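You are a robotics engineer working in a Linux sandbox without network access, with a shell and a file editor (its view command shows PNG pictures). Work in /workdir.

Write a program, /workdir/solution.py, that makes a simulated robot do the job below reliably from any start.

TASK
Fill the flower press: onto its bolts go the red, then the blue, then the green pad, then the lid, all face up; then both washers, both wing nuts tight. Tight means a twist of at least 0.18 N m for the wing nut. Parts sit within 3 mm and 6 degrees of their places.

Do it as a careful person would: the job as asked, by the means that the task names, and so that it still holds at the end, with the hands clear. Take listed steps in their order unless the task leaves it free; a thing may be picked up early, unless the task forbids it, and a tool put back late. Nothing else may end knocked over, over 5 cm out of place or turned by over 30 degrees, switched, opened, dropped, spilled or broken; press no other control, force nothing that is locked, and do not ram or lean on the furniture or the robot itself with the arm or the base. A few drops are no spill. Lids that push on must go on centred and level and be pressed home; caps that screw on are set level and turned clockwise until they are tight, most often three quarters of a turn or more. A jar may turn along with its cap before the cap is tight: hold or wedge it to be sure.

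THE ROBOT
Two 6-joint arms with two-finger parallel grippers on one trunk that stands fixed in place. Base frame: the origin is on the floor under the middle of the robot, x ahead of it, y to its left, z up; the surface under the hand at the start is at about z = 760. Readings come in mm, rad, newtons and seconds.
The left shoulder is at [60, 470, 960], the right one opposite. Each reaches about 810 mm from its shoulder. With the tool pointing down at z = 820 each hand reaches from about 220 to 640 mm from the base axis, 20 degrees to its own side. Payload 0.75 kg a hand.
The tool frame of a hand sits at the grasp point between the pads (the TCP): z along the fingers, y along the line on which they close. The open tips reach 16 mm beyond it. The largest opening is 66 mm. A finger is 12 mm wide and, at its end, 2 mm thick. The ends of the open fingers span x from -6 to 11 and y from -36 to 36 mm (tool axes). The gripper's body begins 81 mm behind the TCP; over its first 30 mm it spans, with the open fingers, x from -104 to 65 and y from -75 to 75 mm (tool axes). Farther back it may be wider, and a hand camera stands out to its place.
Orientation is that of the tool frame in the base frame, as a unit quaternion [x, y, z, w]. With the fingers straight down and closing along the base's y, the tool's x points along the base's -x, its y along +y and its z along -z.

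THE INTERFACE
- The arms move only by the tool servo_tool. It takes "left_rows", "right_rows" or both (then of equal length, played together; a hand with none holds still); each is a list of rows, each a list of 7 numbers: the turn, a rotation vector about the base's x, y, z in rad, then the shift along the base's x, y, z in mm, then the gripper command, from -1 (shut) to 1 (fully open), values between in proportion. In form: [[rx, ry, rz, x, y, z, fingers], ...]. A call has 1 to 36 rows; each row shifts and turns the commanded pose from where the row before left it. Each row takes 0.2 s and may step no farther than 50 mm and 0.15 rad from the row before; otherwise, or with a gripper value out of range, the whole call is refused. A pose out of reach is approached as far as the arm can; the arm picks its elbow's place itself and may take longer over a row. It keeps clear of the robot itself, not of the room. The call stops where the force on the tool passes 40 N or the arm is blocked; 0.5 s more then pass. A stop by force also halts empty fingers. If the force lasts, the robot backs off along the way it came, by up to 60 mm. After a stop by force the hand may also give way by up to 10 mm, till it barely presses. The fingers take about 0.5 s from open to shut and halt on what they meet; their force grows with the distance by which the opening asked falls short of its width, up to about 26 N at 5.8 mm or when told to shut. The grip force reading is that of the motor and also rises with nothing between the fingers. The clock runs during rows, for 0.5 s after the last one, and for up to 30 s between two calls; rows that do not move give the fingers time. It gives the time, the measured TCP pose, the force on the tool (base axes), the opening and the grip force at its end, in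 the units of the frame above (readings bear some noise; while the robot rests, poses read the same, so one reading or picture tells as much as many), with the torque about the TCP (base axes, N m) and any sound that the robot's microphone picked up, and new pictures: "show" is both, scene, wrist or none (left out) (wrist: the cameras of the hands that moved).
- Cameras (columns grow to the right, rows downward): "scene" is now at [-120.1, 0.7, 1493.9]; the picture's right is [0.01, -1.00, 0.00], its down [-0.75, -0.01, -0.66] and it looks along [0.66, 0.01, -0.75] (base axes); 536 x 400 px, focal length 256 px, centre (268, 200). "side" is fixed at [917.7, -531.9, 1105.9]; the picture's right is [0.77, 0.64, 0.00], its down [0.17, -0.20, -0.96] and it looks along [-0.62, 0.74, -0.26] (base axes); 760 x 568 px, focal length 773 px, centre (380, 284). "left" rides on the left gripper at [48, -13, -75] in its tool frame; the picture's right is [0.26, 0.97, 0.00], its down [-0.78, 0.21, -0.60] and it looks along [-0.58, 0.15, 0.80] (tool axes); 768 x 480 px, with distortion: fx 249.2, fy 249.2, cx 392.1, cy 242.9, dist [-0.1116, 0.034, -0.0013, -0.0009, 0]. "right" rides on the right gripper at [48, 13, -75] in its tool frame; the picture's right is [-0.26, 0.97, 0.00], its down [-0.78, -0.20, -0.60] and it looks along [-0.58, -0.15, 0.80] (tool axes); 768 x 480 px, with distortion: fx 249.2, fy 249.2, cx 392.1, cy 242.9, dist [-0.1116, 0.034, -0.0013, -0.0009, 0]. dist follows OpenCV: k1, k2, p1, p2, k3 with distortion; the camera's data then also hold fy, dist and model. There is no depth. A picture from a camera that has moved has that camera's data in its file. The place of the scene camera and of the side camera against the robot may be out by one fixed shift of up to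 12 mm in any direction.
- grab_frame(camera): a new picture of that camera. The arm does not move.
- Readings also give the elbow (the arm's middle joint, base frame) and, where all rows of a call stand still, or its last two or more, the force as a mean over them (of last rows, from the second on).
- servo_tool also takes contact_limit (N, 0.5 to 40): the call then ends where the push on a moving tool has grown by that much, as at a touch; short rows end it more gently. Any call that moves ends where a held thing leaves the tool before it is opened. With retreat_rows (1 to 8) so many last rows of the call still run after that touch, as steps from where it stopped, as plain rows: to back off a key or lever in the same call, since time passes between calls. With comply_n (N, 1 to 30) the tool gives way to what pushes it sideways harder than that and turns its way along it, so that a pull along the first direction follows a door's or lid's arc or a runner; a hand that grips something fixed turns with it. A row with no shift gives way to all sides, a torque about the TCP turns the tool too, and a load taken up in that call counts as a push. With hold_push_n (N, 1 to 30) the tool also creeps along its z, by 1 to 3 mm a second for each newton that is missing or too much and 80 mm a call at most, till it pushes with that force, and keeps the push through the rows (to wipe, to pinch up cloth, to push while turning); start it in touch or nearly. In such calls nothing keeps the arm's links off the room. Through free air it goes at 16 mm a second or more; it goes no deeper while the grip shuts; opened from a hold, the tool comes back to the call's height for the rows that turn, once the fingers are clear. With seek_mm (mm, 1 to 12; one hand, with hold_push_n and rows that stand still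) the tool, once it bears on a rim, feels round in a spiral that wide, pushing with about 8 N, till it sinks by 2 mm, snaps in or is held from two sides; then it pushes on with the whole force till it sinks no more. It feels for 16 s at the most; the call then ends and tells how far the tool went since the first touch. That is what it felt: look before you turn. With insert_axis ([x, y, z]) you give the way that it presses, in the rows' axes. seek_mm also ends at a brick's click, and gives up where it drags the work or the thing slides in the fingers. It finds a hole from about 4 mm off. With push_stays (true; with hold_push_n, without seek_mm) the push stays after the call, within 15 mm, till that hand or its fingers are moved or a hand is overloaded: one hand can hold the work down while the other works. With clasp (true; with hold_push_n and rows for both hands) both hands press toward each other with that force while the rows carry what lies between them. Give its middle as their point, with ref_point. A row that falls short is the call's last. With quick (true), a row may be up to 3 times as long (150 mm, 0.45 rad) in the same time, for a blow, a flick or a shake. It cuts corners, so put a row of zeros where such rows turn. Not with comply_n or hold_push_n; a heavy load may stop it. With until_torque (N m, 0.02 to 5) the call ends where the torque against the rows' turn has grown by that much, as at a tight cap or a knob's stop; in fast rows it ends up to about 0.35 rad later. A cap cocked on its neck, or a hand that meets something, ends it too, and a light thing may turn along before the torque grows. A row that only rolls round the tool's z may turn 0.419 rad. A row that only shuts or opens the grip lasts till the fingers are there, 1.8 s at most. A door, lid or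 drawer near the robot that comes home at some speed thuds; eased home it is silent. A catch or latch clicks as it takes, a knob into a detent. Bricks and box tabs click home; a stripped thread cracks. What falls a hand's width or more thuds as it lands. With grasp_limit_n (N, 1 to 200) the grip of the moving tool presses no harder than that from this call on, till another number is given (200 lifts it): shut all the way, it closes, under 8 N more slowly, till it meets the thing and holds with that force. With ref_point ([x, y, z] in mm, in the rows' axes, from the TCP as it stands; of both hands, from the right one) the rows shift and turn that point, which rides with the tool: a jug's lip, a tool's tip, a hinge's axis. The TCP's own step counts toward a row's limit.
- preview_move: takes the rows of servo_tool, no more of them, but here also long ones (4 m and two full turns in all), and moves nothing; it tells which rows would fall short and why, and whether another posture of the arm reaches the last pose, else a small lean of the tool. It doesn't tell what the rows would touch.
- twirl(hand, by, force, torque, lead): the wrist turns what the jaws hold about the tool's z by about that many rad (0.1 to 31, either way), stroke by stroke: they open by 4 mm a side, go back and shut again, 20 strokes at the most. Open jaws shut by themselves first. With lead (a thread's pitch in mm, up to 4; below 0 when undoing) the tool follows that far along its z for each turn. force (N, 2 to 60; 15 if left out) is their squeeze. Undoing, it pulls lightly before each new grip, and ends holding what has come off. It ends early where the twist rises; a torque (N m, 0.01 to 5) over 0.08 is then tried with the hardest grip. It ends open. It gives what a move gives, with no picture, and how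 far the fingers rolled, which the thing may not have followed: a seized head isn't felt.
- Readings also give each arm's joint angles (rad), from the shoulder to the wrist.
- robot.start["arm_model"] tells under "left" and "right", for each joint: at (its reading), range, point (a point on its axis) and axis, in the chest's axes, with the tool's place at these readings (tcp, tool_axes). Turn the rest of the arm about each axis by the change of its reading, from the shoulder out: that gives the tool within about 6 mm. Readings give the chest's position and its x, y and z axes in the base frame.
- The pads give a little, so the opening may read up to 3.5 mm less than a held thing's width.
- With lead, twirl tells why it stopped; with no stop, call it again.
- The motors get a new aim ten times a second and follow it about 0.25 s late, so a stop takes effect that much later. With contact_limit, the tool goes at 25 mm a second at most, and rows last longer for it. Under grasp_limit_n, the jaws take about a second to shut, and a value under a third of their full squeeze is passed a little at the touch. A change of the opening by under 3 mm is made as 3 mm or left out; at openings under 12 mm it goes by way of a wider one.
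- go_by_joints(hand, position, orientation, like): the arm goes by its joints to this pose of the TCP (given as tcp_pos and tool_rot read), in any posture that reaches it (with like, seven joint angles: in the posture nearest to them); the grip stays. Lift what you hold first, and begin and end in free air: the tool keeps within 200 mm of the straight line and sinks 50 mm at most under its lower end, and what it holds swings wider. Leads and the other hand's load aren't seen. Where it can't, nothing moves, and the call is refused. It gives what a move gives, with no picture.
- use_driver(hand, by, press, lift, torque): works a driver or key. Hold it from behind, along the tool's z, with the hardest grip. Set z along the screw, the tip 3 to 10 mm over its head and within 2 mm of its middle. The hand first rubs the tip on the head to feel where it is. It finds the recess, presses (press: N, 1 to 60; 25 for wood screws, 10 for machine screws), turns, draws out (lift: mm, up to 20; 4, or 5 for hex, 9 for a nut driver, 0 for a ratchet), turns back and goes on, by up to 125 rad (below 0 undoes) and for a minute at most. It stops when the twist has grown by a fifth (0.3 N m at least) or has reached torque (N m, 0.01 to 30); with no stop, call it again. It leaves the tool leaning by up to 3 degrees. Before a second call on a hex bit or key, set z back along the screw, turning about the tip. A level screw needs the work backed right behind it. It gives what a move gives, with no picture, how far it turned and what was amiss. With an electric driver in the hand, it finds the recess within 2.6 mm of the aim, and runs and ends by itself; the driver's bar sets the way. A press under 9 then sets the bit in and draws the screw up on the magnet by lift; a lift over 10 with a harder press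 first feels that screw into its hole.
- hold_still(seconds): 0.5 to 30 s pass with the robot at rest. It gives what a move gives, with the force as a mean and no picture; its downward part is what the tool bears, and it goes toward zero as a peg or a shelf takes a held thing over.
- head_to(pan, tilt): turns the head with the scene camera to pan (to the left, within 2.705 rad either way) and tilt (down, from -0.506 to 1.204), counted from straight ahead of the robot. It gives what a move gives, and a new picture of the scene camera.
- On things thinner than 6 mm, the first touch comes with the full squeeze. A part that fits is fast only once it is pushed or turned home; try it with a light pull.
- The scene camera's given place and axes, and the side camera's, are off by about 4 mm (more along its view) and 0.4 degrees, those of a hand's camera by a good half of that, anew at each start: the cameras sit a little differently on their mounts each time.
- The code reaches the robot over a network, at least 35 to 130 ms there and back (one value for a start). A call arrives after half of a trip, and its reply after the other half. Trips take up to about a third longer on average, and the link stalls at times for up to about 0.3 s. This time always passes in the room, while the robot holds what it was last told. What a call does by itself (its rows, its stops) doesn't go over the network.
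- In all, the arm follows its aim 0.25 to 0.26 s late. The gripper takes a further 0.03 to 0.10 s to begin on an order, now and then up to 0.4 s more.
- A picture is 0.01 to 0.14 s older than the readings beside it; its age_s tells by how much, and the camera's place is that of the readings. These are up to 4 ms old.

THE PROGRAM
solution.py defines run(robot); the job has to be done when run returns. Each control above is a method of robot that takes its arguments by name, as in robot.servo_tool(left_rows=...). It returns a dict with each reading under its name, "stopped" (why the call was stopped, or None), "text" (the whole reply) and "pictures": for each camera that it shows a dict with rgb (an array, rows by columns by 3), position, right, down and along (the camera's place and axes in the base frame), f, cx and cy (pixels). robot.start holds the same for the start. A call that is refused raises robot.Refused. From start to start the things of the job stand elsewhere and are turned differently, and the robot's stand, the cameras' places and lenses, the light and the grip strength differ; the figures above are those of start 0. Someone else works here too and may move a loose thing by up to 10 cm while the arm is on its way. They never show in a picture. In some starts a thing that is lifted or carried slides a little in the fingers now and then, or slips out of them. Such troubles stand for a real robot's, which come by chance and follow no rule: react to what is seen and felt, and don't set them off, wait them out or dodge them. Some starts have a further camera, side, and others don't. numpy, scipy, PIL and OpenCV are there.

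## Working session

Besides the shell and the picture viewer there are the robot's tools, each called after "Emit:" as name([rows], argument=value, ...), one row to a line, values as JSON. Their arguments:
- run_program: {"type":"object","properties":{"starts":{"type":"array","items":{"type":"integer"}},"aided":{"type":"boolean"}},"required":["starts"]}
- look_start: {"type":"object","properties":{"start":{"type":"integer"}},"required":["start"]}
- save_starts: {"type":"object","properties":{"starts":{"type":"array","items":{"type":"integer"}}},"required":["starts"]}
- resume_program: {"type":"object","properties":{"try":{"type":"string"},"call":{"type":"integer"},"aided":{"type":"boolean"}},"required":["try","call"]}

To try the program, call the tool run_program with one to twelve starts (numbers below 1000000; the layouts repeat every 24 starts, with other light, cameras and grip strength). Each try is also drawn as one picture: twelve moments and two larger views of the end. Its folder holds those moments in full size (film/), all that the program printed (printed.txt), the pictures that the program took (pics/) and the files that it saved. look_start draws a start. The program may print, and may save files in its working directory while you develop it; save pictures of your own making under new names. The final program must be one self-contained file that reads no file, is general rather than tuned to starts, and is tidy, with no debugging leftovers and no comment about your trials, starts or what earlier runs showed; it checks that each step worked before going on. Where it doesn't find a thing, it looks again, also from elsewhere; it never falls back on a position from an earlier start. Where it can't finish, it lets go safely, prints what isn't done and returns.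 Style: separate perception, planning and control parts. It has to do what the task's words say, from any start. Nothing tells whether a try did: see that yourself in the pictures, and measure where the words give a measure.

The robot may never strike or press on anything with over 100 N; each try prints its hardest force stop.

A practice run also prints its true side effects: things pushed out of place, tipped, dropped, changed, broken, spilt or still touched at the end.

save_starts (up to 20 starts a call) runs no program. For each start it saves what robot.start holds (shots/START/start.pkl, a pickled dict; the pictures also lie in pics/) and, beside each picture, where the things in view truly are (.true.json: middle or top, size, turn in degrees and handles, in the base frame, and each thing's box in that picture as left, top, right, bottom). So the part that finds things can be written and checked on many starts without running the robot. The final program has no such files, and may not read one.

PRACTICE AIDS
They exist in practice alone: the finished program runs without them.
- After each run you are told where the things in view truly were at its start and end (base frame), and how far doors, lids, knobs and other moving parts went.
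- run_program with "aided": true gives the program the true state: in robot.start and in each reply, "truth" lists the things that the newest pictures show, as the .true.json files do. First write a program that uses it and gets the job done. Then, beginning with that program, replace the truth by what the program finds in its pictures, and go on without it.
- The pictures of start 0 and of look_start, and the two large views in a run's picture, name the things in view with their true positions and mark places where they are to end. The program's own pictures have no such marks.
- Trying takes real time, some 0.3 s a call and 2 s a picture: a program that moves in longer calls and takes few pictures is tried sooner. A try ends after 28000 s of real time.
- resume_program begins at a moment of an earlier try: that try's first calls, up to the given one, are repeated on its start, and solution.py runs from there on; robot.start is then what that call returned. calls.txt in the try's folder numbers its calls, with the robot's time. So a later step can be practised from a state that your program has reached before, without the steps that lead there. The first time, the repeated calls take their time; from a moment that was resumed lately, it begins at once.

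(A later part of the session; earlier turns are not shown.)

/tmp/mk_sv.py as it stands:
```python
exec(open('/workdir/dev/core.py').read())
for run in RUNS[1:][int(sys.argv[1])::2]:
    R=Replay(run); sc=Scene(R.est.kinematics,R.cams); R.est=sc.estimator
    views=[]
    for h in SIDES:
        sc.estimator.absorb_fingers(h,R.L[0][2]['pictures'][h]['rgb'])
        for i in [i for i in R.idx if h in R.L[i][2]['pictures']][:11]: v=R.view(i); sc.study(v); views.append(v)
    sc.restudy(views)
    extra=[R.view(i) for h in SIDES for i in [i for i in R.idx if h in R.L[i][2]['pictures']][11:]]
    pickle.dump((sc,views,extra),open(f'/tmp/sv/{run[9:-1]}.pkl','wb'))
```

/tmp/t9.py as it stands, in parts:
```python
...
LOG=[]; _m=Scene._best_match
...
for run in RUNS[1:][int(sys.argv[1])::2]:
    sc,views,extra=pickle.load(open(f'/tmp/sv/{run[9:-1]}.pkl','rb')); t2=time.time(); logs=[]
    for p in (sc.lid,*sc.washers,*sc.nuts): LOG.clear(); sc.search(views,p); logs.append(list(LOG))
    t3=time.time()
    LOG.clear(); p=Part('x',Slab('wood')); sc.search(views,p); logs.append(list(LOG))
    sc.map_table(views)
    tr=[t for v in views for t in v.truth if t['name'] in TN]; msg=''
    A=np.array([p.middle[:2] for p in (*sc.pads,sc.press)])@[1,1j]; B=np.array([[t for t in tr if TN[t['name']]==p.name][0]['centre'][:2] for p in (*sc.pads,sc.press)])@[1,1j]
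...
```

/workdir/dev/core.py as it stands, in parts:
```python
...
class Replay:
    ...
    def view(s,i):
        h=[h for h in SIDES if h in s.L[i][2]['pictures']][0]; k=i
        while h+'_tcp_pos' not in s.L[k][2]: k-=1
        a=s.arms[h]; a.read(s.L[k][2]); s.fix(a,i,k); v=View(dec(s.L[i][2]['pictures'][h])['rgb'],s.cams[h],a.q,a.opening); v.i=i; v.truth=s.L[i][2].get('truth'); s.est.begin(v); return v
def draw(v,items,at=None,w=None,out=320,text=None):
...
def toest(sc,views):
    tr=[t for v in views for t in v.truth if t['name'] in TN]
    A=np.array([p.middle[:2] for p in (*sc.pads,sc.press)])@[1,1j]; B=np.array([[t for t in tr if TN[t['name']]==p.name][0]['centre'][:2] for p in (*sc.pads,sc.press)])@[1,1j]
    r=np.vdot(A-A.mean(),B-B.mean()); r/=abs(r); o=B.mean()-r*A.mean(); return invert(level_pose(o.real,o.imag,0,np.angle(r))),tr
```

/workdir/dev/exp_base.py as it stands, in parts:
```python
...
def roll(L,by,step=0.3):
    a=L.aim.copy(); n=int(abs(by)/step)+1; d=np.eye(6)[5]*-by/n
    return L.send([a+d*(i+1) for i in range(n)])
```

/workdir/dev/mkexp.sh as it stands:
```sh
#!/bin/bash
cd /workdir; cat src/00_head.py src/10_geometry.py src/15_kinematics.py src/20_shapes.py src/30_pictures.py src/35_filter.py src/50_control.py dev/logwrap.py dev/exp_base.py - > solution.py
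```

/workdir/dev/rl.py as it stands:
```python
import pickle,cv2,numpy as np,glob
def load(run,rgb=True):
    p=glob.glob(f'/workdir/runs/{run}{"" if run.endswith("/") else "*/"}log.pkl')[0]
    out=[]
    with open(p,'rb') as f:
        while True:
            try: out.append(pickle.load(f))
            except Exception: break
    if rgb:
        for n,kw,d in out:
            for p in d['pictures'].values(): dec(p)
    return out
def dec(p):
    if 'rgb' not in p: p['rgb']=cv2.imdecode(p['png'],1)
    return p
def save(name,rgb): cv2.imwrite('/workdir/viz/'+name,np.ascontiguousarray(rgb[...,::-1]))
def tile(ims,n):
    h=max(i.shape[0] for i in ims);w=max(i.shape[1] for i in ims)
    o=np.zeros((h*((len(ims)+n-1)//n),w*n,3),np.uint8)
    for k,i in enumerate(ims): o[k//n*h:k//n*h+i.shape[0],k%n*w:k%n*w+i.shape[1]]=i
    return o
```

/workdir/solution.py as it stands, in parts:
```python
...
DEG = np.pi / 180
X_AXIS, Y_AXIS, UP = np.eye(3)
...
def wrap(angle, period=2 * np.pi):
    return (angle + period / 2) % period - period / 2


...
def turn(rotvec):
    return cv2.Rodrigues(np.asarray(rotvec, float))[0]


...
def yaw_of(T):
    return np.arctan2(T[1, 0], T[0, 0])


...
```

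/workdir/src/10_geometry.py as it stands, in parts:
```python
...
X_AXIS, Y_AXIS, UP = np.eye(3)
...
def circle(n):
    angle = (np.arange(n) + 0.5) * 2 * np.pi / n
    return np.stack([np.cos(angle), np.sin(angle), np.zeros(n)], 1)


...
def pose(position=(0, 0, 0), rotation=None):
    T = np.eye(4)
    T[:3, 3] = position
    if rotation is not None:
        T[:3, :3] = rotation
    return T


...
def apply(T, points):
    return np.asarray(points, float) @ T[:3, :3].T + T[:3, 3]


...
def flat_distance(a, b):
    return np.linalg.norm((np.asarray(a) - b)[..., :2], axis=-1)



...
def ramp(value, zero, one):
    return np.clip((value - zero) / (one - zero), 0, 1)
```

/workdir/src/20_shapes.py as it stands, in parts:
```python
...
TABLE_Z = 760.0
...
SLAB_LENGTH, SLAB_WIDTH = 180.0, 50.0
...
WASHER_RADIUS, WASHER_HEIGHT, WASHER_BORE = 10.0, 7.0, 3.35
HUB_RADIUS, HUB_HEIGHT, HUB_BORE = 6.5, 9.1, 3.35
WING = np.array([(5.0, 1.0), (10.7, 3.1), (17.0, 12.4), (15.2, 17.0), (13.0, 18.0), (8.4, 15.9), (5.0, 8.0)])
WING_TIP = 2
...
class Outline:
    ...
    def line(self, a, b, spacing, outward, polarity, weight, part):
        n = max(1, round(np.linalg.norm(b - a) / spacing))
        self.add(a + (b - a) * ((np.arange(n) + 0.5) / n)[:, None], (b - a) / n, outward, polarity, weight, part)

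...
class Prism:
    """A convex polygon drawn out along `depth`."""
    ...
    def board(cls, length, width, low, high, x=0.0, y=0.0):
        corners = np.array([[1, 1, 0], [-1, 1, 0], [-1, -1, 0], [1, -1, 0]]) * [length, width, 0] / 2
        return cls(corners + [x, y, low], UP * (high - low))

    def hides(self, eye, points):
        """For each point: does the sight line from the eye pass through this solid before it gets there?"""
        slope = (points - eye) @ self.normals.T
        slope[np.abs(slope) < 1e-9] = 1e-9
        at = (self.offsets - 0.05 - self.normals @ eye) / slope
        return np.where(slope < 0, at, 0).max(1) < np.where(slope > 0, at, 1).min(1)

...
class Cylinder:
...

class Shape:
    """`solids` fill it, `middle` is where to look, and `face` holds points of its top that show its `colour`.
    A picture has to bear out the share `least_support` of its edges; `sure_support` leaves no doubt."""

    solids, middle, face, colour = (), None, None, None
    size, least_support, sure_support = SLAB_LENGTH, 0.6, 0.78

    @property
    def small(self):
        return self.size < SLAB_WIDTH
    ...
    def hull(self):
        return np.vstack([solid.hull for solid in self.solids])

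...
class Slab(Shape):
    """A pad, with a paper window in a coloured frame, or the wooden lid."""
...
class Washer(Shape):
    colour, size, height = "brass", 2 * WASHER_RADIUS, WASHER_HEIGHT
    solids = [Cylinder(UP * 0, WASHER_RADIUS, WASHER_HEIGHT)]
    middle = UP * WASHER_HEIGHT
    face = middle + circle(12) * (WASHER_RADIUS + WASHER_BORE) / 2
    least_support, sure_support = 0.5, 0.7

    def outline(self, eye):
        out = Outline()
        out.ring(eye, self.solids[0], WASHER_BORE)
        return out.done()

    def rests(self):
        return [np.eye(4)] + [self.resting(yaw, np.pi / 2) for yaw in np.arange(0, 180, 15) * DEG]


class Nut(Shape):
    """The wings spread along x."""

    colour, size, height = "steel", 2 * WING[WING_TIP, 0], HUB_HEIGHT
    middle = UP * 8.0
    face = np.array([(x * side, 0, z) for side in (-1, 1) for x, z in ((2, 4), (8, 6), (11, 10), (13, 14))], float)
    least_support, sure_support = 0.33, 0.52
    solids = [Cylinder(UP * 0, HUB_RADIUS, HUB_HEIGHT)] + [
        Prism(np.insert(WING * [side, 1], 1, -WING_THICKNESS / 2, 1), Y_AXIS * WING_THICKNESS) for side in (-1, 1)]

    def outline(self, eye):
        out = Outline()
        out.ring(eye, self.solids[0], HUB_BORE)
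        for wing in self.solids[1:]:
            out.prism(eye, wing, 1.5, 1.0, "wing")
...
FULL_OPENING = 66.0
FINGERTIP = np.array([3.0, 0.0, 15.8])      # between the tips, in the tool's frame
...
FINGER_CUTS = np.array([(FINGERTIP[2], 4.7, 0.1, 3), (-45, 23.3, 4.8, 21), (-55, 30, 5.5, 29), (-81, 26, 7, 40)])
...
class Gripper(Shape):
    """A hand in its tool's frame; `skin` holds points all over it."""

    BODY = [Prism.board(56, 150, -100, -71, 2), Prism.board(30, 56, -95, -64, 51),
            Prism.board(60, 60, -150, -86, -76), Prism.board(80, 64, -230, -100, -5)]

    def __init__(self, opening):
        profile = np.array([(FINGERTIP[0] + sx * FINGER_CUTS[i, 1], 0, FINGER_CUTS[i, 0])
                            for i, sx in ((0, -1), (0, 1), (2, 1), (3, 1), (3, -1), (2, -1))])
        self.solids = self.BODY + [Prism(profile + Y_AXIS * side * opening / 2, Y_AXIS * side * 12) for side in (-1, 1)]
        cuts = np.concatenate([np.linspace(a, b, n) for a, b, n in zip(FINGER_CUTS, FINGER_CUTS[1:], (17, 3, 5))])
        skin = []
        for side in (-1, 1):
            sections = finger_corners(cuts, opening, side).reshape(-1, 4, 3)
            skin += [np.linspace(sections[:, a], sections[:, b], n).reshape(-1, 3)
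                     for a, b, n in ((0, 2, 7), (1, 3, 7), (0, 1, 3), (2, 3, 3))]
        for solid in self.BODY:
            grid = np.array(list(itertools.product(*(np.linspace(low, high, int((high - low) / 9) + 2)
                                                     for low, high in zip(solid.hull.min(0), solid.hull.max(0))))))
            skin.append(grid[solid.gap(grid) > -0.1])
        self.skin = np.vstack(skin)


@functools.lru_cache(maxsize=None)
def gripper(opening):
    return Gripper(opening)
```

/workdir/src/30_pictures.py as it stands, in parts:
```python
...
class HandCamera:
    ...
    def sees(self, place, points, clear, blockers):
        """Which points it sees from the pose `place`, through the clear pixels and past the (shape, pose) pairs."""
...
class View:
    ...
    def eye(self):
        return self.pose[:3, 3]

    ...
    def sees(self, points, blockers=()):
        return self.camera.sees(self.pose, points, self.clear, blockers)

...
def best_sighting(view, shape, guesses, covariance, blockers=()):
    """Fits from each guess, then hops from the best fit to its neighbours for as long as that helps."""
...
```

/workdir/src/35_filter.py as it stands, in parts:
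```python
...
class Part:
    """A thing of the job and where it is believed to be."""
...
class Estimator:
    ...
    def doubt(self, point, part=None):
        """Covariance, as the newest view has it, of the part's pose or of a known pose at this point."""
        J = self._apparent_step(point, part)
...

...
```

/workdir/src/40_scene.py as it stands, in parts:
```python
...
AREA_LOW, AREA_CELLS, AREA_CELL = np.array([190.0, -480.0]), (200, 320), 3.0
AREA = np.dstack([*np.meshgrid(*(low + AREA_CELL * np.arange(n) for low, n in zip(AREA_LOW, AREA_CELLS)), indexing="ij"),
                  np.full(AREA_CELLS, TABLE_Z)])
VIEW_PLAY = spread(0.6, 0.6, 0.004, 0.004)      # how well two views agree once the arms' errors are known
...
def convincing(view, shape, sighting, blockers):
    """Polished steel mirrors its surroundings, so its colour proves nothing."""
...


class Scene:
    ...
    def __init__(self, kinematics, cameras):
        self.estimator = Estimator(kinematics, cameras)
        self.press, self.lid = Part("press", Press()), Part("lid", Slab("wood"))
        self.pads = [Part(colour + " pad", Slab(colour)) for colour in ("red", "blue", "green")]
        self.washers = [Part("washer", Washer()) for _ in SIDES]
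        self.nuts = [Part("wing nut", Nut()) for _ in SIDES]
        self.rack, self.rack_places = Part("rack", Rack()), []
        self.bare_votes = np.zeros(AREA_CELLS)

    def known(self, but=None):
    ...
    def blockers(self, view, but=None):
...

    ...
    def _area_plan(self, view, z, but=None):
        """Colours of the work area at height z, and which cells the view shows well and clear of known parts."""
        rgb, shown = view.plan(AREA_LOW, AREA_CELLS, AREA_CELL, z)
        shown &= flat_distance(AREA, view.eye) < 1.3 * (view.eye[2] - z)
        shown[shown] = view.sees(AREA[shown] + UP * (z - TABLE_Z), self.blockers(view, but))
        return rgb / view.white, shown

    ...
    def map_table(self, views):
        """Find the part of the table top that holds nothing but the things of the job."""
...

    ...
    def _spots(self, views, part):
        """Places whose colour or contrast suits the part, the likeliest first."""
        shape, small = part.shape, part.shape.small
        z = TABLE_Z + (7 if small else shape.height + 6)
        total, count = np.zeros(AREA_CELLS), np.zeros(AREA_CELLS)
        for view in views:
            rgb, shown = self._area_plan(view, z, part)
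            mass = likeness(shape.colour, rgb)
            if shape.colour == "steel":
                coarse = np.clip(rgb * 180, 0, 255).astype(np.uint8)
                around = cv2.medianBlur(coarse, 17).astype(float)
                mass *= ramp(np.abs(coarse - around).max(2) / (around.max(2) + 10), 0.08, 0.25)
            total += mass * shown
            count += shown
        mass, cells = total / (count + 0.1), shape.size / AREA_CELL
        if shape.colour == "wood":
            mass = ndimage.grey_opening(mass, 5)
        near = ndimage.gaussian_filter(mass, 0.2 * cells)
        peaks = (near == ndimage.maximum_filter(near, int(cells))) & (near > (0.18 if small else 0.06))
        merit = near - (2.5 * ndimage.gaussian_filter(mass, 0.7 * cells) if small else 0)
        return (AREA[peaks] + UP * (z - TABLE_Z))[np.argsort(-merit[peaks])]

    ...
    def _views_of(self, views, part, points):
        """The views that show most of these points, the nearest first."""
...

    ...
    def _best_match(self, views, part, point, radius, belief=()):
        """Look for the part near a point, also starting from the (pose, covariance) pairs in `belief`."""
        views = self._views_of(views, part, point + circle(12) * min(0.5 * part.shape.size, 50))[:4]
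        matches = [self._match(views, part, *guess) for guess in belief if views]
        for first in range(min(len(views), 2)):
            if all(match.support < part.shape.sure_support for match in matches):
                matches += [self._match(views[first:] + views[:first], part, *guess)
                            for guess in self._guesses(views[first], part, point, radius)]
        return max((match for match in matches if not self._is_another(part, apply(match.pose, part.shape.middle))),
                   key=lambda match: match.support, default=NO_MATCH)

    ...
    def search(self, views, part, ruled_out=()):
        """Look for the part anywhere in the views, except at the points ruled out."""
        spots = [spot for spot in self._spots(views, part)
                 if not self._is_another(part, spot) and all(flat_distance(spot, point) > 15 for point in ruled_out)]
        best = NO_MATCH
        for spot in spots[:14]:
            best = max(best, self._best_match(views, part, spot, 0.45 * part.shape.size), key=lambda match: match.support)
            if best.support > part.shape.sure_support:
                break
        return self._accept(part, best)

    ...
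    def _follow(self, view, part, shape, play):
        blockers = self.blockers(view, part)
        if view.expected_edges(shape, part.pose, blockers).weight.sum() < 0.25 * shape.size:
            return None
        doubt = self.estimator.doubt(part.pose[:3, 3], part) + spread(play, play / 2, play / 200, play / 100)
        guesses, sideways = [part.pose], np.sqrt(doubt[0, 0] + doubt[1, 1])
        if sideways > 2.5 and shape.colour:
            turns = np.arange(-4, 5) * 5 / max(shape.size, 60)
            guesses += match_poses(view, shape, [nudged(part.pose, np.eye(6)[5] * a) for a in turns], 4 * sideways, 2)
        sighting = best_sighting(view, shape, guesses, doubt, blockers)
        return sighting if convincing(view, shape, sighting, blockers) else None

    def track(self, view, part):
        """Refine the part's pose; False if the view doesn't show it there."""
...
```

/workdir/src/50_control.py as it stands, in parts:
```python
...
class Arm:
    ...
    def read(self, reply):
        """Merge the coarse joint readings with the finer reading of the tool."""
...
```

View /workdir/viz/a.png

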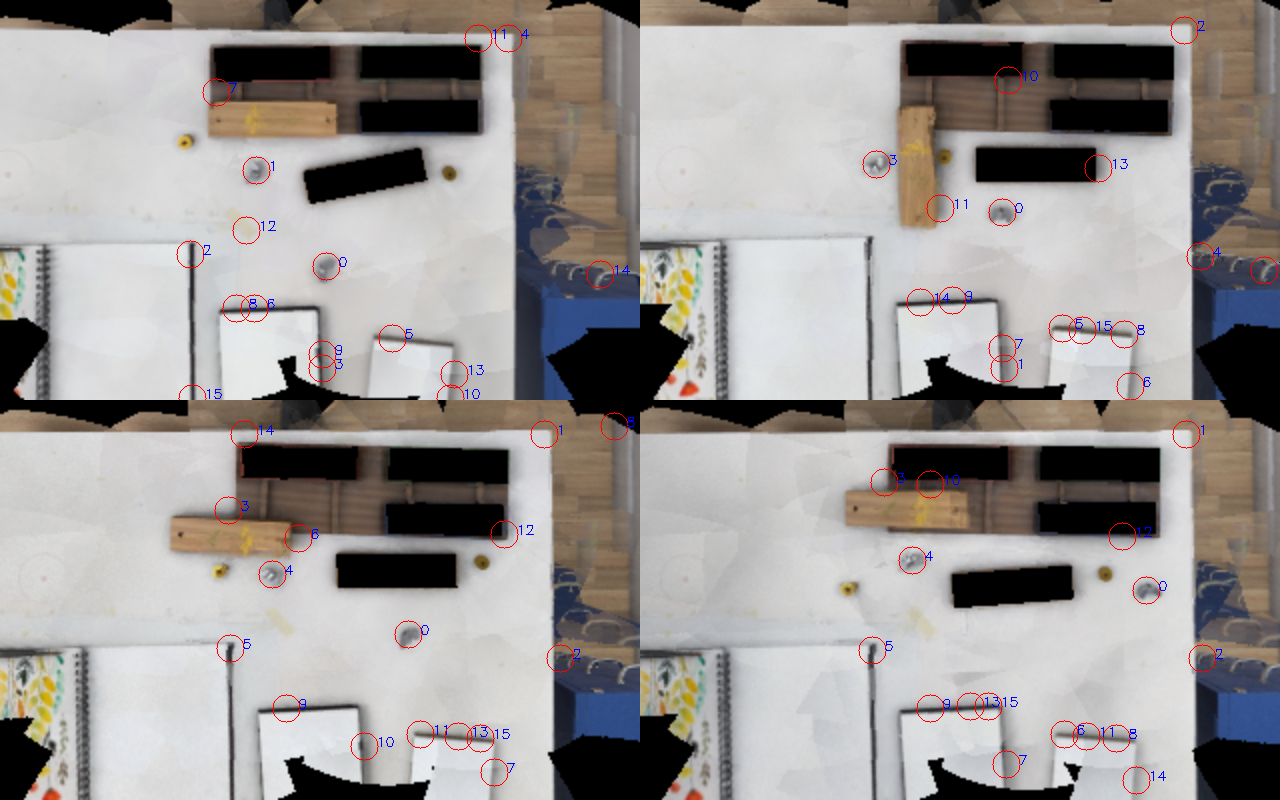

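```bash
cd /workdir; export OMP_NUM_THREADS=1 OPENBLAS_NUM_THREADS=1; python3 - <<'E'
p='src/40_scene.py'; s=open(p).read()
old=s[s.index('        shown[shown] = view.sees(AREA[shown]'):s.index('        return rgb / view.white, shown')]
s=s.replace(old,'''        beyond = view.eye + (AREA[shown] + UP * (z - TABLE_Z) - view.eye) * (1 + 6 / (view.eye[2] - z))
        shown[shown] = view.sees(beyond, self.blockers(view, but))
''')
old=s[s.index('        near = ndimage.gaussian_filter(mass, 0.2'):s.index('        return (AREA[peaks]')]
s=s.replace(old,'''        merit = near = ndimage.gaussian_filter(mass, 0.17 * cells)
        peaks = (near == ndimage.maximum_filter(near, int(0.6 * cells))) & (near > (0.18 if small else 0.06))
        if small:
            ring = (circle(16)[:, :2] * 0.75 * cells).round().astype(int)
            merit = near - np.sort([np.roll(near, step, (0, 1)) for step in ring], 0)[-3:].mean(0)
''')
s=s.replace('''        guesses, sideways = [part.pose], np.sqrt(doubt[0, 0] + doubt[1, 1])
        if sideways > 2.5 and shape.colour:
''','''        guesses, sideways = [part.pose], np.sqrt(doubt[0, 0] + doubt[1, 1])
        vague = sideways > 2.5 and shape.colour
        if vague:
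''').replace('''        return sighting if convincing(view, shape, sighting, blockers) else None

    def track(''','''        if vague and sighting.support < shape.sure_support - 0.04:
            return None
        return sighting if convincing(view, shape, sighting, blockers) else None

    def track(''').replace('spots[:14]','spots[:6]')
open(p,'w').write(s)
E
cat > /tmp/t10.py <<'E'
exec(open('/workdir/dev/core.py').read())
ims=[]
for n,near in ((18,(446,-96)),(3,(444,-130)),(20,(452,-77)),(13,(635,189))):
    sc,views,extra=pickle.load(open(f'/tmp/sv/{n}.pkl','rb')); G,tr=toest(sc,views); p=sc.nuts[0]
    sc.search(views,sc.lid)
    t=min([t for t in tr if 'nut' in t['name']],key=lambda t:flat_distance(t['centre'],np.array([*near,0]))); c=apply(G,t['centre'])
    print(n,c,sc._spots(views,p)[:4,:2].tolist())
    m=sc._best_match(views,p,c,15); me=sc._best_match(extra,p,c,15); print(m.support,m.pose[:3,3],me.support,me.pose[:3,3])
    vs=sc._views_of(views,p,c+circle(12)*17)[:4]+sc._views_of(extra,p,c+circle(12)*17)[:2]
    for v in vs:
        s=best_sighting(v,p.shape,[me.pose],VIEW_PLAY*4,sc.blockers(v,p))
        ims.append(draw(v,[(p.shape,s.pose,(255,0,0))],c,60,200,'%.2f %d %s'%(s.support,np.linalg.norm(v.eye-c),v.side)))
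save('a.png',tile(ims,6))
E
python3 /tmp/t10.py
```

```text
18 [ 448.21 -101.7   766.  ] [[445.0, -96.0], [589.0, 9.0], [247.0, 282.0], [247.0, 237.0]]
0.4966473551170897 [451.   -93.06 766.56] 0.5408253862374497 [451.29 -92.73 766.6 ]
3 [ 438.19 -129.2   766.  ] [[508.0, 63.0], [235.0, 336.0], [574.0, 360.0], [769.0, 255.0]]
0.3308077328829224 [ 442.76 -115.85  766.58] 0.5358637923264338 [ 445.03 -127.3   766.48]
20 [455.05 -75.05 766.  ] [[541.0, 132.0], [241.0, 339.0], [355.0, -138.0], [577.0, 360.0]]
0.5156250886229684 [448.04 -70.34 766.24] 0.522432741929211 [447.58 -71.14 766.51]
13 [637.87 187.64 766.  ] [[487.0, -171.0], [190.0, 285.0], [631.0, 192.0], [739.0, 99.0]]
0.528946572801135 [639.93 196.93 766.46] 0.44895604275004114 [640.34 197.21 766.51]
```

View /workdir/viz/a.png

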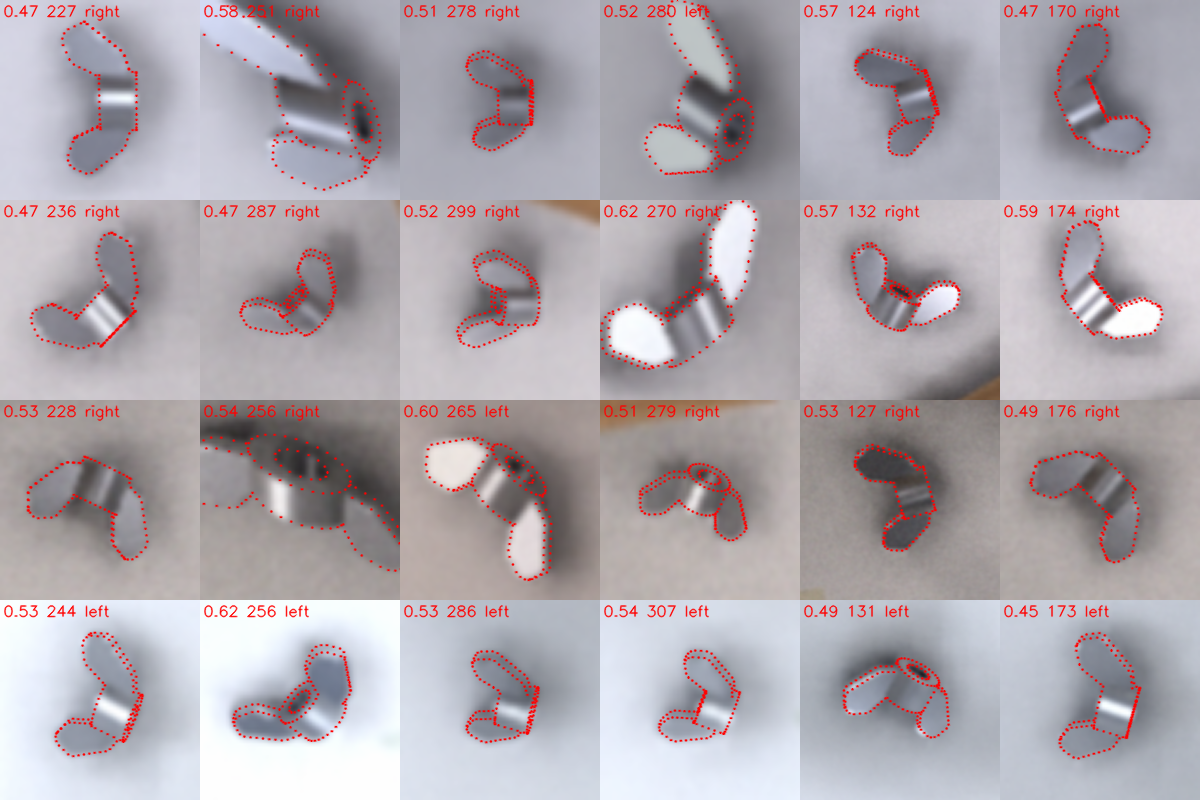

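```bash
cd /workdir; python3 - <<'E'
import sys; sys.path.insert(0,'dev')
from rl import *
save('a.png',tile([cv2.imread(f'/tmp/bare{n}.png') for n in (1,2,3,5,8,12,13,16,18,20,22)],4))
E
```

```text
(no output)
```

View /workdir/viz/a.png

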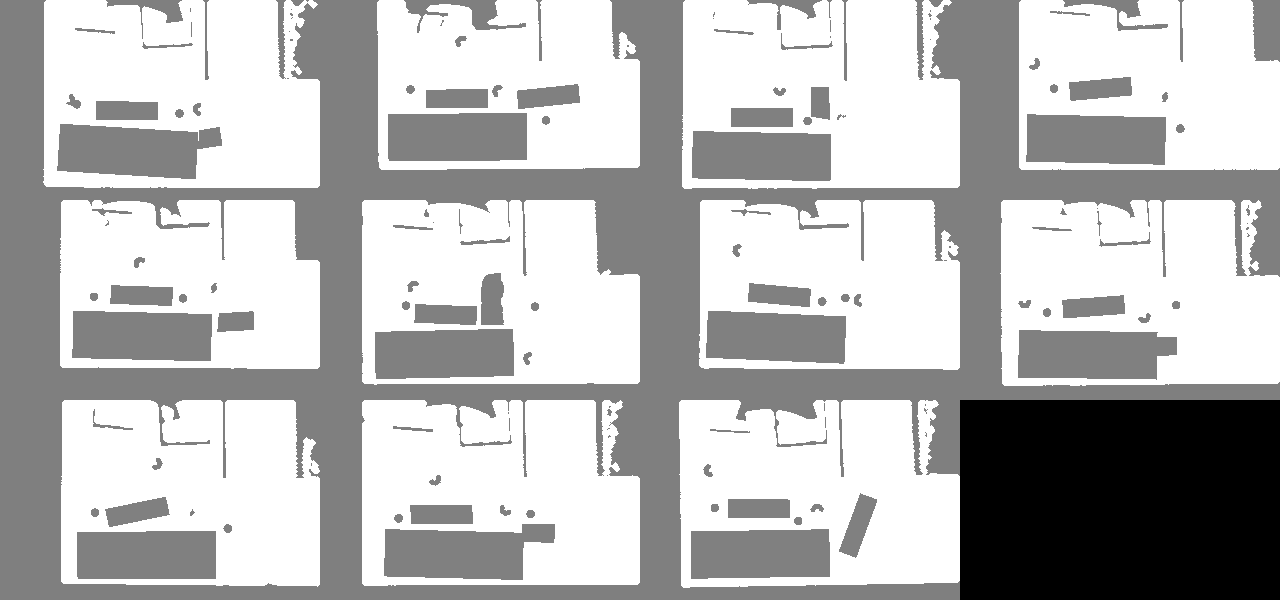

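```bash
cd /workdir; export OMP_NUM_THREADS=1 OPENBLAS_NUM_THREADS=1; python3 - <<'E'
p='src/40_scene.py'; s=open(p).read()
s=s.replace('''            merit = near - np.sort([np.roll(near, step, (0, 1)) for step in ring], 0)[-3:].mean(0)
''','''            merit = near / (0.12 + np.sort([np.roll(near, step, (0, 1)) for step in ring], 0)[-4:].mean(0))
        merit = merit * (0.2 + ndimage.binary_erosion(ndimage.binary_fill_holes(self.table), iterations=6))
''')
s=s.replace('(near > (0.18 if small else 0.06))','(near > 0.1)')
s=s.replace('''                mass *= ramp(np.abs(coarse - around).max(2) / (around.max(2) + 10), 0.08, 0.25)''','''                mass *= ramp(np.abs(coarse - around).max(2) / (around.max(2) + 40), 0.04, 0.14)''')
s=s.replace("cv2.medianBlur(coarse, 17)","cv2.medianBlur(coarse, 21)")
s=s.replace('''        for first in range(min(len(views), 2)):
            if all(match.support < part.shape.sure_support for match in matches):''','''        for first in range(len(views)):
            if all(match.support < part.shape.sure_support - 0.04 * first for match in matches):''')
open(p,'w').write(s)
p='/tmp/t9.py'; s=open(p).read()
s=s.replace("    sc.map_table(views)\n","").replace("t2=time.time(); logs=[]","t2=time.time(); logs=[]; sc.map_table(views)").replace("    LOG.clear(); p=Part('x',Slab('wood')); sc.search(views,p); logs.append(list(LOG))\n","    sc.map_table([])\n")
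open(p,'w').write(s)
E
(python3 /tmp/mk_sv.py 0 & python3 /tmp/mk_sv.py 1; wait); (python3 /tmp/t9.py 0 > /tmp/o0 2>&1 & python3 /tmp/t9.py 1 > /tmp/o1 2>&1; wait); cat /tmp/o0 /tmp/o1
```

```text
1/ 28 pr[ 0.1 -0.2 0.4] t0/0 li[ 0.3 -0.4 -0.1] t7/7 wa[-0.1 -0.8 0.5] t0/0 wa[ 0.3 -0.1 0.5] t0/0 wi[ 0.5 -0.2 0.7] t90/90 wi[ 0.2 -0.2 0.4] t90/90 
     [[.74,.52,.0,.0],[.81],[.72],[.52],[.54]]
3/ 57 pr[ 0.2 -0.1 0.2] t0/0 li[ 0.5 -1.4 -2.3] t3/4 wa[-0.5 -0.4 0.5] t0/0 washer MISSING wi[ 0. -0.9 0.1] t90/90 wing nut MISSING 
     [[.84],[.7,.0,.0,.0,.0,.0],[.0,.0,.0,.0,.0,.0],[.58],[.33,.33,.21,.26,.3,.27]]
8/ 15 pr[ 0.3 -0.1 0.3] t0/0 li[ 0.7 -1.5 -0.4] t4/4 wa[ 0.8 -0. 0.5] t0/0 wa[-0.3 0.6 0.5] t0/0 wi[ 0.6 -0.2 0. ] t0/0 wi[ 0.7 -0.1 0.7] t89/90 
     [[.8],[.84],[.84],[.61],[.54]]
13/ 50 pr[0.7 0.2 0.2] t0/0 li[-0.4 -0.1 -0.3] t0/0 wa[ 0.4 -0.6 0.5] t0/0 wa[-0.2 -0.4 0.5] t0/0 wi[0.3 0.5 0.4] t90/90 wi[-0.5 -0.3 0.5] t90/90 
     [[.82],[.75],[.86],[.47,.53],[.47,.29,.0,.32,.23,.26]]
16/ 27 pr[ 0.3 -0.5 0.1] t0/0 li[ 0.2 0.2 -2. ] t7/7 wa[0.2 0.5 0.5] t0/0 wa[-0.6 -0.9 0.4] t0/0 wi[0.1 0.4 0.5] t91/90 wi[ 0.2 -0.2 0.3] t90/90 
     [[.77,.51,.0,.63,.52],[.81],[.68,.0,.0,.0,.0,.0],[.58],[.54]]
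20/ 70 pr[ 0. -0.1 0.2] t0/0 li[ 0.3 -0.4 -1.4] t6/6 wa[-0. -0.3 0.5] t0/0 wa[ 0.3 -1.3 0.4] t0/0 wi[-0.7 0.7 0.7] t89/90 wi[ 0.2 -0.6 0.3] t89/90 
     [[.77,.51,.0,.64,.6,.0],[.84],[.73],[.54],[.0,.3,.51,.34,.3,.0]]
2/ 54 pr[ 0.2 -0. 0.3] t0/0 li[ 0.1 -1.3 -0.3] t1/0 wa[-0.7 -0.8 0.5] t0/0 wa[0.3 0.4 0.5] t0/0 wi[ 0.2 -0.4 0.3] t91/90 wi[ 0.3 -0.7 0.4] t90/90 
     [[.86],[.73],[.85],[.59],[.26,.5,.32,.3,.29,.25]]
5/ 14 pr[ 0.3 -0.2 0.2] t0/0 li[ 0.2 0.1 -0.4] t0/0 wa[0.2 0.8 0.5] t0/0 wa[-0.1 -0.2 0.5] t0/0 wi[ 0.1 -0.4 -0. ] t0/0 wi[-0. -0.1 0.7] t90/90 
     [[.79],[.84],[.74],[.63],[.6]]
12/ 39 pr[ 0.1 -0.3 0.4] t0/0 li[ 0.6 -0.2 0.1] t9/10 wa[ 0.3 -0.3 0.5] t0/0 wa[ 0.9 -0.7 0.5] t0/0 wi[ 0.5 -0.3 0.6] t90/90 wi[-0.3 -1.1 0.7] t89/90 
     [[.78],[.61,.85],[.61,.0,.0,.0,.0,.0],[.59],[.5,.27,.0,.31,.3,.3]]
15/ 101 pr[0.7 0.1 0.3] t0/0 lid MISSING wa[-0.2 0.4 0.5] t0/0 washer MISSING wi[ 0.2 -0. 0.5] t91/90 wing nut MISSING 
     [[.46,.0,.34,.51,.36,.0],[.84],[.0,.0,.0,.0,.33,.0],[.55],[.23,.28,.28,.33,.28,.27]]
18/ 66 pr[ 0.5 -0. 0.5] t0/0 li[-0.2 0. -0.2] t0/0 wa[-0.1 0.2 0.5] t0/0 wa[0.8 0.4 0.5] t0/0 wi[1.4 0.3 0.7] t90/90 wi[ 0.3 -0. 0.4] t91/90 
     [[.79],[.84],[.72],[.51,.52],[.51,.0,.22,.28,.31,.28]]
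22/ 13 pr[0.2 0. 0.1] t0/0 li[0.4 0.3 0.4] t0/0 wa[-0.6 0.3 0.5] t0/0 wa[0.1 0.1 0.5] t0/0 wi[-0.7 0.4 0.1] t91/90 wi[-0. -0.5 0.5] t90/90 
     [[.84],[.82],[.86],[.52],[.56]]Traceback (most recent call last):
  File "/tmp/mk_sv.py", line 7, in <module>
    for i in [i for i in R.idx if h in R.L[i][2]['pictures']][:11]: v=R.view(i); sc.study(v); views.append(v)
                                                                                 ~~~~~~~~^^^
  File "/workdir/src/40_scene.py", line 260, in study
    self._discover(view, part)
    ~~~~~~~~~~~~~~^^^^^^^^^^^^
  File "/workdir/src/40_scene.py", line 237, in _discover
    for spot in self._spots([view], part)[:2]:
                ~~~~~~~~~~~^^^^^^^^^^^^^^
  File "/workdir/src/40_scene.py", line 111, in _spots
    merit = merit * (0.2 + ndimage.binary_erosion(ndimage.binary_fill_holes(self.table), iterations=6))
                                                                            ^^^^^^^^^^
AttributeError: 'Scene' object has no attribute 'table'
Traceback (most recent call last):
  File "/tmp/mk_sv.py", line 7, in <module>
    for i in [i for i in R.idx if h in R.L[i][2]['pictures']][:11]: v=R.view(i); sc.study(v); views.append(v)
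                                                                                 ~~~~~~~~^^^
  File "/workdir/src/40_scene.py", line 260, in study
    self._discover(view, part)
    ~~~~~~~~~~~~~~^^^^^^^^^^^^
  File "/workdir/src/40_scene.py", line 237, in _discover
    for spot in self._spots([view], part)[:2]:
                ~~~~~~~~~~~^^^^^^^^^^^^^^
  File "/workdir/src/40_scene.py", line 111, in _spots
    merit = merit * (0.2 + ndimage.binary_erosion(ndimage.binary_fill_holes(self.table), iterations=6))
                                                                            ^^^^^^^^^^
AttributeError: 'Scene' object has no attribute 'table'
```

```bash
cd /workdir; export OMP_NUM_THREADS=1 OPENBLAS_NUM_THREADS=1; python3 - <<'E'
p='src/40_scene.py'; s=open(p).read()
s=s.replace("        self.bare_votes = np.zeros(AREA_CELLS)\n","        self.bare_votes, self.table = np.zeros(AREA_CELLS), np.ones(AREA_CELLS, bool)\n")
open(p,'w').write(s)
p='src/20_shapes.py'; s=open(p).read()
s=s.replace("0.33, 0.52","0.33, 0.48")
s=s.replace('''class Shape:
''','''def shell(solid):
    """Points at most 9 mm apart all over the box that holds a solid."""
    low, high = solid.hull.min(0), solid.hull.max(0)
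    grid = np.array(list(itertools.product(*(np.linspace(a, b, int((b - a) / 9) + 2) for a, b in zip(low, high)))))
    return grid[(np.isclose(grid, low) | np.isclose(grid, high)).any(1)]


class Shape:
''',1)
s=s.replace('''    def hides(self, eye, points):
        return np.any([solid.hides''','''    @functools.cached_property
    def skin(self):
        return np.vstack([shell(solid) for solid in self.solids])

    def hides(self, eye, points):
        return np.any([solid.hides''')
a=s.index('        for solid in self.BODY:\n            grid'); b=s.index('@functools.lru_cache(maxsize=None)\ndef gripper')
s=s[:a]+'        self.skin = np.vstack(skin + [shell(solid) for solid in self.BODY])\n\n\n'+s[b:]
s=s.replace('''    BODY = [Prism.board(56''','''    size = 240.0
    BODY = [Prism.board(56''')
s=s.replace('''    middle = UP * WASHER_HEIGHT
''','''    middle, waist, width = UP * WASHER_HEIGHT, UP * WASHER_HEIGHT / 2, 2 * WASHER_RADIUS
''').replace('''    middle = UP * 8.0
''','''    middle, waist, width = UP * 8.0, UP * WING[WING_TIP, 1], 2 * HUB_RADIUS
''')
s+='''

class Sweep(Shape):
    """The room that a hand takes while it turns a nut on the press, about the bolt's foot."""

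    solids = [Cylinder(UP * low, radius, 300) for low, radius in ((60, 48), (110, 82), (145, 116))]
'''
open(p,'w').write(s)
E
cat > src/45_planning.py <<'E'


# ======================================================================================
# Planning 1: ways to grip
# ======================================================================================

# The tool's pose, the opening beforehand, the range of openings that mean a good hold, and what speaks against it.
Grip = namedtuple("Grip", "tool opening widths cost")
Goal = namedtuple("Goal", "pose cost")


def hand_axes(azimuth, lean=0.0, roll=0.0):
    """Fingers down, then leaning toward the azimuth; the camera is on the far side from it, low if lean > 0."""
    return turn(UP * azimuth) @ turn(-Y_AXIS * lean) @ np.diag([-1.0, 1.0, -1.0]) @ turn(UP * roll)


def pinch(point, axes, floor):
    """The tool pose that has the point midway between the fingers and their lowest corner at the height `floor`."""
    depth = (point[2] - floor - FINGER_CUTS[0, 1] * abs(axes[2, 0])) / -axes[2, 2]
    return pose(point + axes @ (UP * depth - FINGERTIP), axes)


def held_widths(width):
    return width - 4.0, width + 1.8


def slab_grips(part):
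    """Across the width. With a slight lean the camera sees both holes."""
    return [Grip(part.pose @ pinch(part.shape.middle / 2 + X_AXIS * along, hand_axes(azimuth, lean * DEG), 1.5),
                 FULL_OPENING, held_widths(SLAB_WIDTH), ((lean - 15) / 25) ** 2 + (along / 25) ** 2)
            for azimuth in (0, np.pi) for lean in range(-30, 41, 5) for along in (0, -10, 10, -20, 20, -35, 35)]


def upright_grips(part):
    """A flat washer by its rim, or a standing nut by its hub."""
    is_nut = isinstance(part.shape, Nut)
    return [Grip(part.pose @ pinch(UP * 5.5, hand_axes(azimuth * DEG, lean * DEG), 2.0 if is_nut and not lean else 1.0),
                 round(part.shape.width + 15), held_widths(part.shape.width), (lean / 30) ** 2)
            for azimuth in range(0, 360, 180 if is_nut else 15) for lean in (0, 10, 20, 28, 35, 42, -10, -20, -28, -35)]


def hub_grips(part):
    """Straight down, so that the wrist can turn the nut."""
    return [grip for grip in upright_grips(part) if not grip.cost]


def lying_grips(part, azimuths, point, opening, widths, floor):
    low = apply(part.pose, part.shape.hull)[:, 2].min()
    return [Grip(pinch(apply(part.pose, point), hand_axes(yaw_of(part.pose) + azimuth * DEG, lean * DEG), low + floor),
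                 opening, widths, (lean / 45) ** 2 + (wrap(azimuth, 90) / 20) ** 2)
            for azimuth in azimuths for lean in (*range(-35, 46, 5), 48, 51)]


def span_grips(part):
    """A lying part where it is widest, so that leaning the hand over sets it upright."""
    return lying_grips(part, (-90, 90), part.shape.waist, round(part.shape.size + 14), held_widths(part.shape.size), 0.0)


def axis_grips(part):
    """A lying part along its axis, only to bring it nearer; the fingers turn it into line."""
    length = part.shape.hull[:, 2].max()
    azimuths = [half + askew for half in (0, 180) for askew in (0, -12, 12, -24, 24)]
    return lying_grips(part, azimuths, UP * length / 2, round(length + 24), (part.shape.height - 4, length + 8), 0.8)


def press_grips(part, bolt=None):
    """By the sides of the base, clear of the bolts and of a hand that works on the given one."""
    grips, skin = [], gripper(FULL_OPENING).skin
    for along, azimuth, lean in itertools.product(range(-70, 71, 10), (0, np.pi), (-36, -30, -20, 20, 30, 38, 45)):
        tool = pinch(np.array([along, 0, 8.0]), hand_axes(azimuth, lean * DEG), 2.5)
        points = apply(tool, skin)
        body = points[skin[:, 2] < -60]
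        gap = min(part.shape.gap(body).min(), Sweep().gap(points - bolt.foot).min() if bolt else np.inf)
        if gap > 5:
            grips.append(Grip(part.pose @ tool, FULL_OPENING, (SLAB_WIDTH - 4, SLAB_WIDTH + 3),
                              ramp(gap, 15, 5) + (along / 120) ** 2))
    return grips


def stroke_tools(hub, azimuths, sink):
    """Poses of a hand that grips a nut whose underside is at the point `hub`, and turns it while sinking."""
    return [pinch(hub + UP * 5, hand_axes(azimuth), hub[2] + 2.5 - down)
            for azimuth, down in zip(azimuths, np.broadcast_to(sink, len(azimuths)))]
E
(python3 /tmp/mk_sv.py 0 > /tmp/o0 2>&1; python3 /tmp/mk_sv.py 1 > /tmp/o1 2>&1;  python3 /tmp/t9.py 1 >> /tmp/o1 2>&1; python3 /tmp/t9.py 0 >> /tmp/o0 2>&1) > /dev/null 2>&1 &
sed -n '/^def run/,$p' runs/014_start0/solution.py | cut -c1-220; grep -v snap runs/022_start0/printed.txt | tail -8 | cut -c1-330
```

```text
def run(robot):
    x=X(robot,('left',)); L=x.L
    B=level_pose(498.62,78.16,760,-87.88*DEG); bolt=apply(B,(-74,0,68.6))
    R=hand(-80)
    W=tipat((529,214,761.2),R,1)
    L.set_fingers(30); x.jmove(L,shifted(W,UP*60)); x.snap('left','nut','base'); x.line(L,shifted(W,UP*22)); x.snap('left')
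    x.line(L,W,40); L.set_fingers(0,8); print('nut',L.opening,x.tr('nut',bolt))
    x.line(L,shifted(W,UP*85),settle=False); x.snap('left')
    R=hand(-20)
    T=probe(x,L,bolt,R,'nut',[(0,0)],1.2,1,zs=(1.5,-1,-3,-4,-5))
    print('q',L.q)
    for k in range(8):
        a=L.aim.copy(); n=3; d=np.eye(6)[5]*-0.1
        L.send([a+d*(i+1) for i in range(n)]); print(k,L.tool[:3,3],L.force,L.torque*10,L.opening,x.tr('nut',bolt))
    x.snap('left','nut','base'); x.snap('side')
11 [498.4 154.1 839.9] [499.3 156.  839.4] [ 5.8 -2.  -0.8] [(5, -164.0, 11.3), (9, 165.0, 11.3), (15, 136.0, 11.3), (46, 108.0, 11.3), (24, 77.0, 11.3), (30, 48.0, 11.3)] [499.0, 156.0, 829.0] ([503.0, 82.0, 795.0], -87.0, 0)
STOP stopped in row 4 (left hand): the held thing left the tool; the commanded pose is now the measured one
12 [499.3 154.3 839.6] [503.7 160.8 844.5] [-0.7 -0.2  0.2] [(32, 25.0, 11.9), (40, -4.0, 12.2), (49, -32.0, 12.2), (125, -43.0, 20.0), (19, -43.0, 20.0), (0, -39.0, 0.0)] [496.0, 158.0, 829.0] ([500.0, 84.0, 796.0], -87.0, 2)
13 [504.7 151.  856.9] [501.  148.9 854.7] [ 5.2 -3.7 -0.9] [(-1, -40.0, 0.0), (2, -40.0, 0.0), (-1, -40.0, 0.0), (-1, -40.0, 0.0), (2, -40.0, 0.0), (1, -40.0, 0.0)] [503.0, 155.0, 829.0] ([504.0, 81.0, 795.0], -89.0, 1)
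14 [503.3 152.4 853.1] [499.9 150.  848.3] [ 3.3 -1.6 -0.7] [(3, -41.0, 0.0), (5, -41.0, 0.0), (3, -41.0, 0.0), (-1, -41.0, 0.0), (-3, -41.0, 0.0), (-2, -40.0, 0.0)] [505.0, 154.0, 829.0] ([506.0, 79.0, 795.0], -89.0, 1)
STOP stopped in row 4 (left hand): the held thing left the tool; the commanded pose is now the measured one
15 [501.7 152.1 845.3] [499.1 149.5 852.9] [ 2.3 -2.9  3.1] [(-9, -37.0, 7.5), (8, -37.0, 2.3), (28, -37.0, 7.0), (15, -37.0, 10.1), (1, -37.0, 0.0), (2, -37.0, 0.0)] [492.0, 158.0, 828.0] ([497.0, 84.0, 795.0], -87.0, 0)
STOP stopped in row 13 (left hand): the arm was blocked (hand on the other arm); the commanded pose is now the measured one
```

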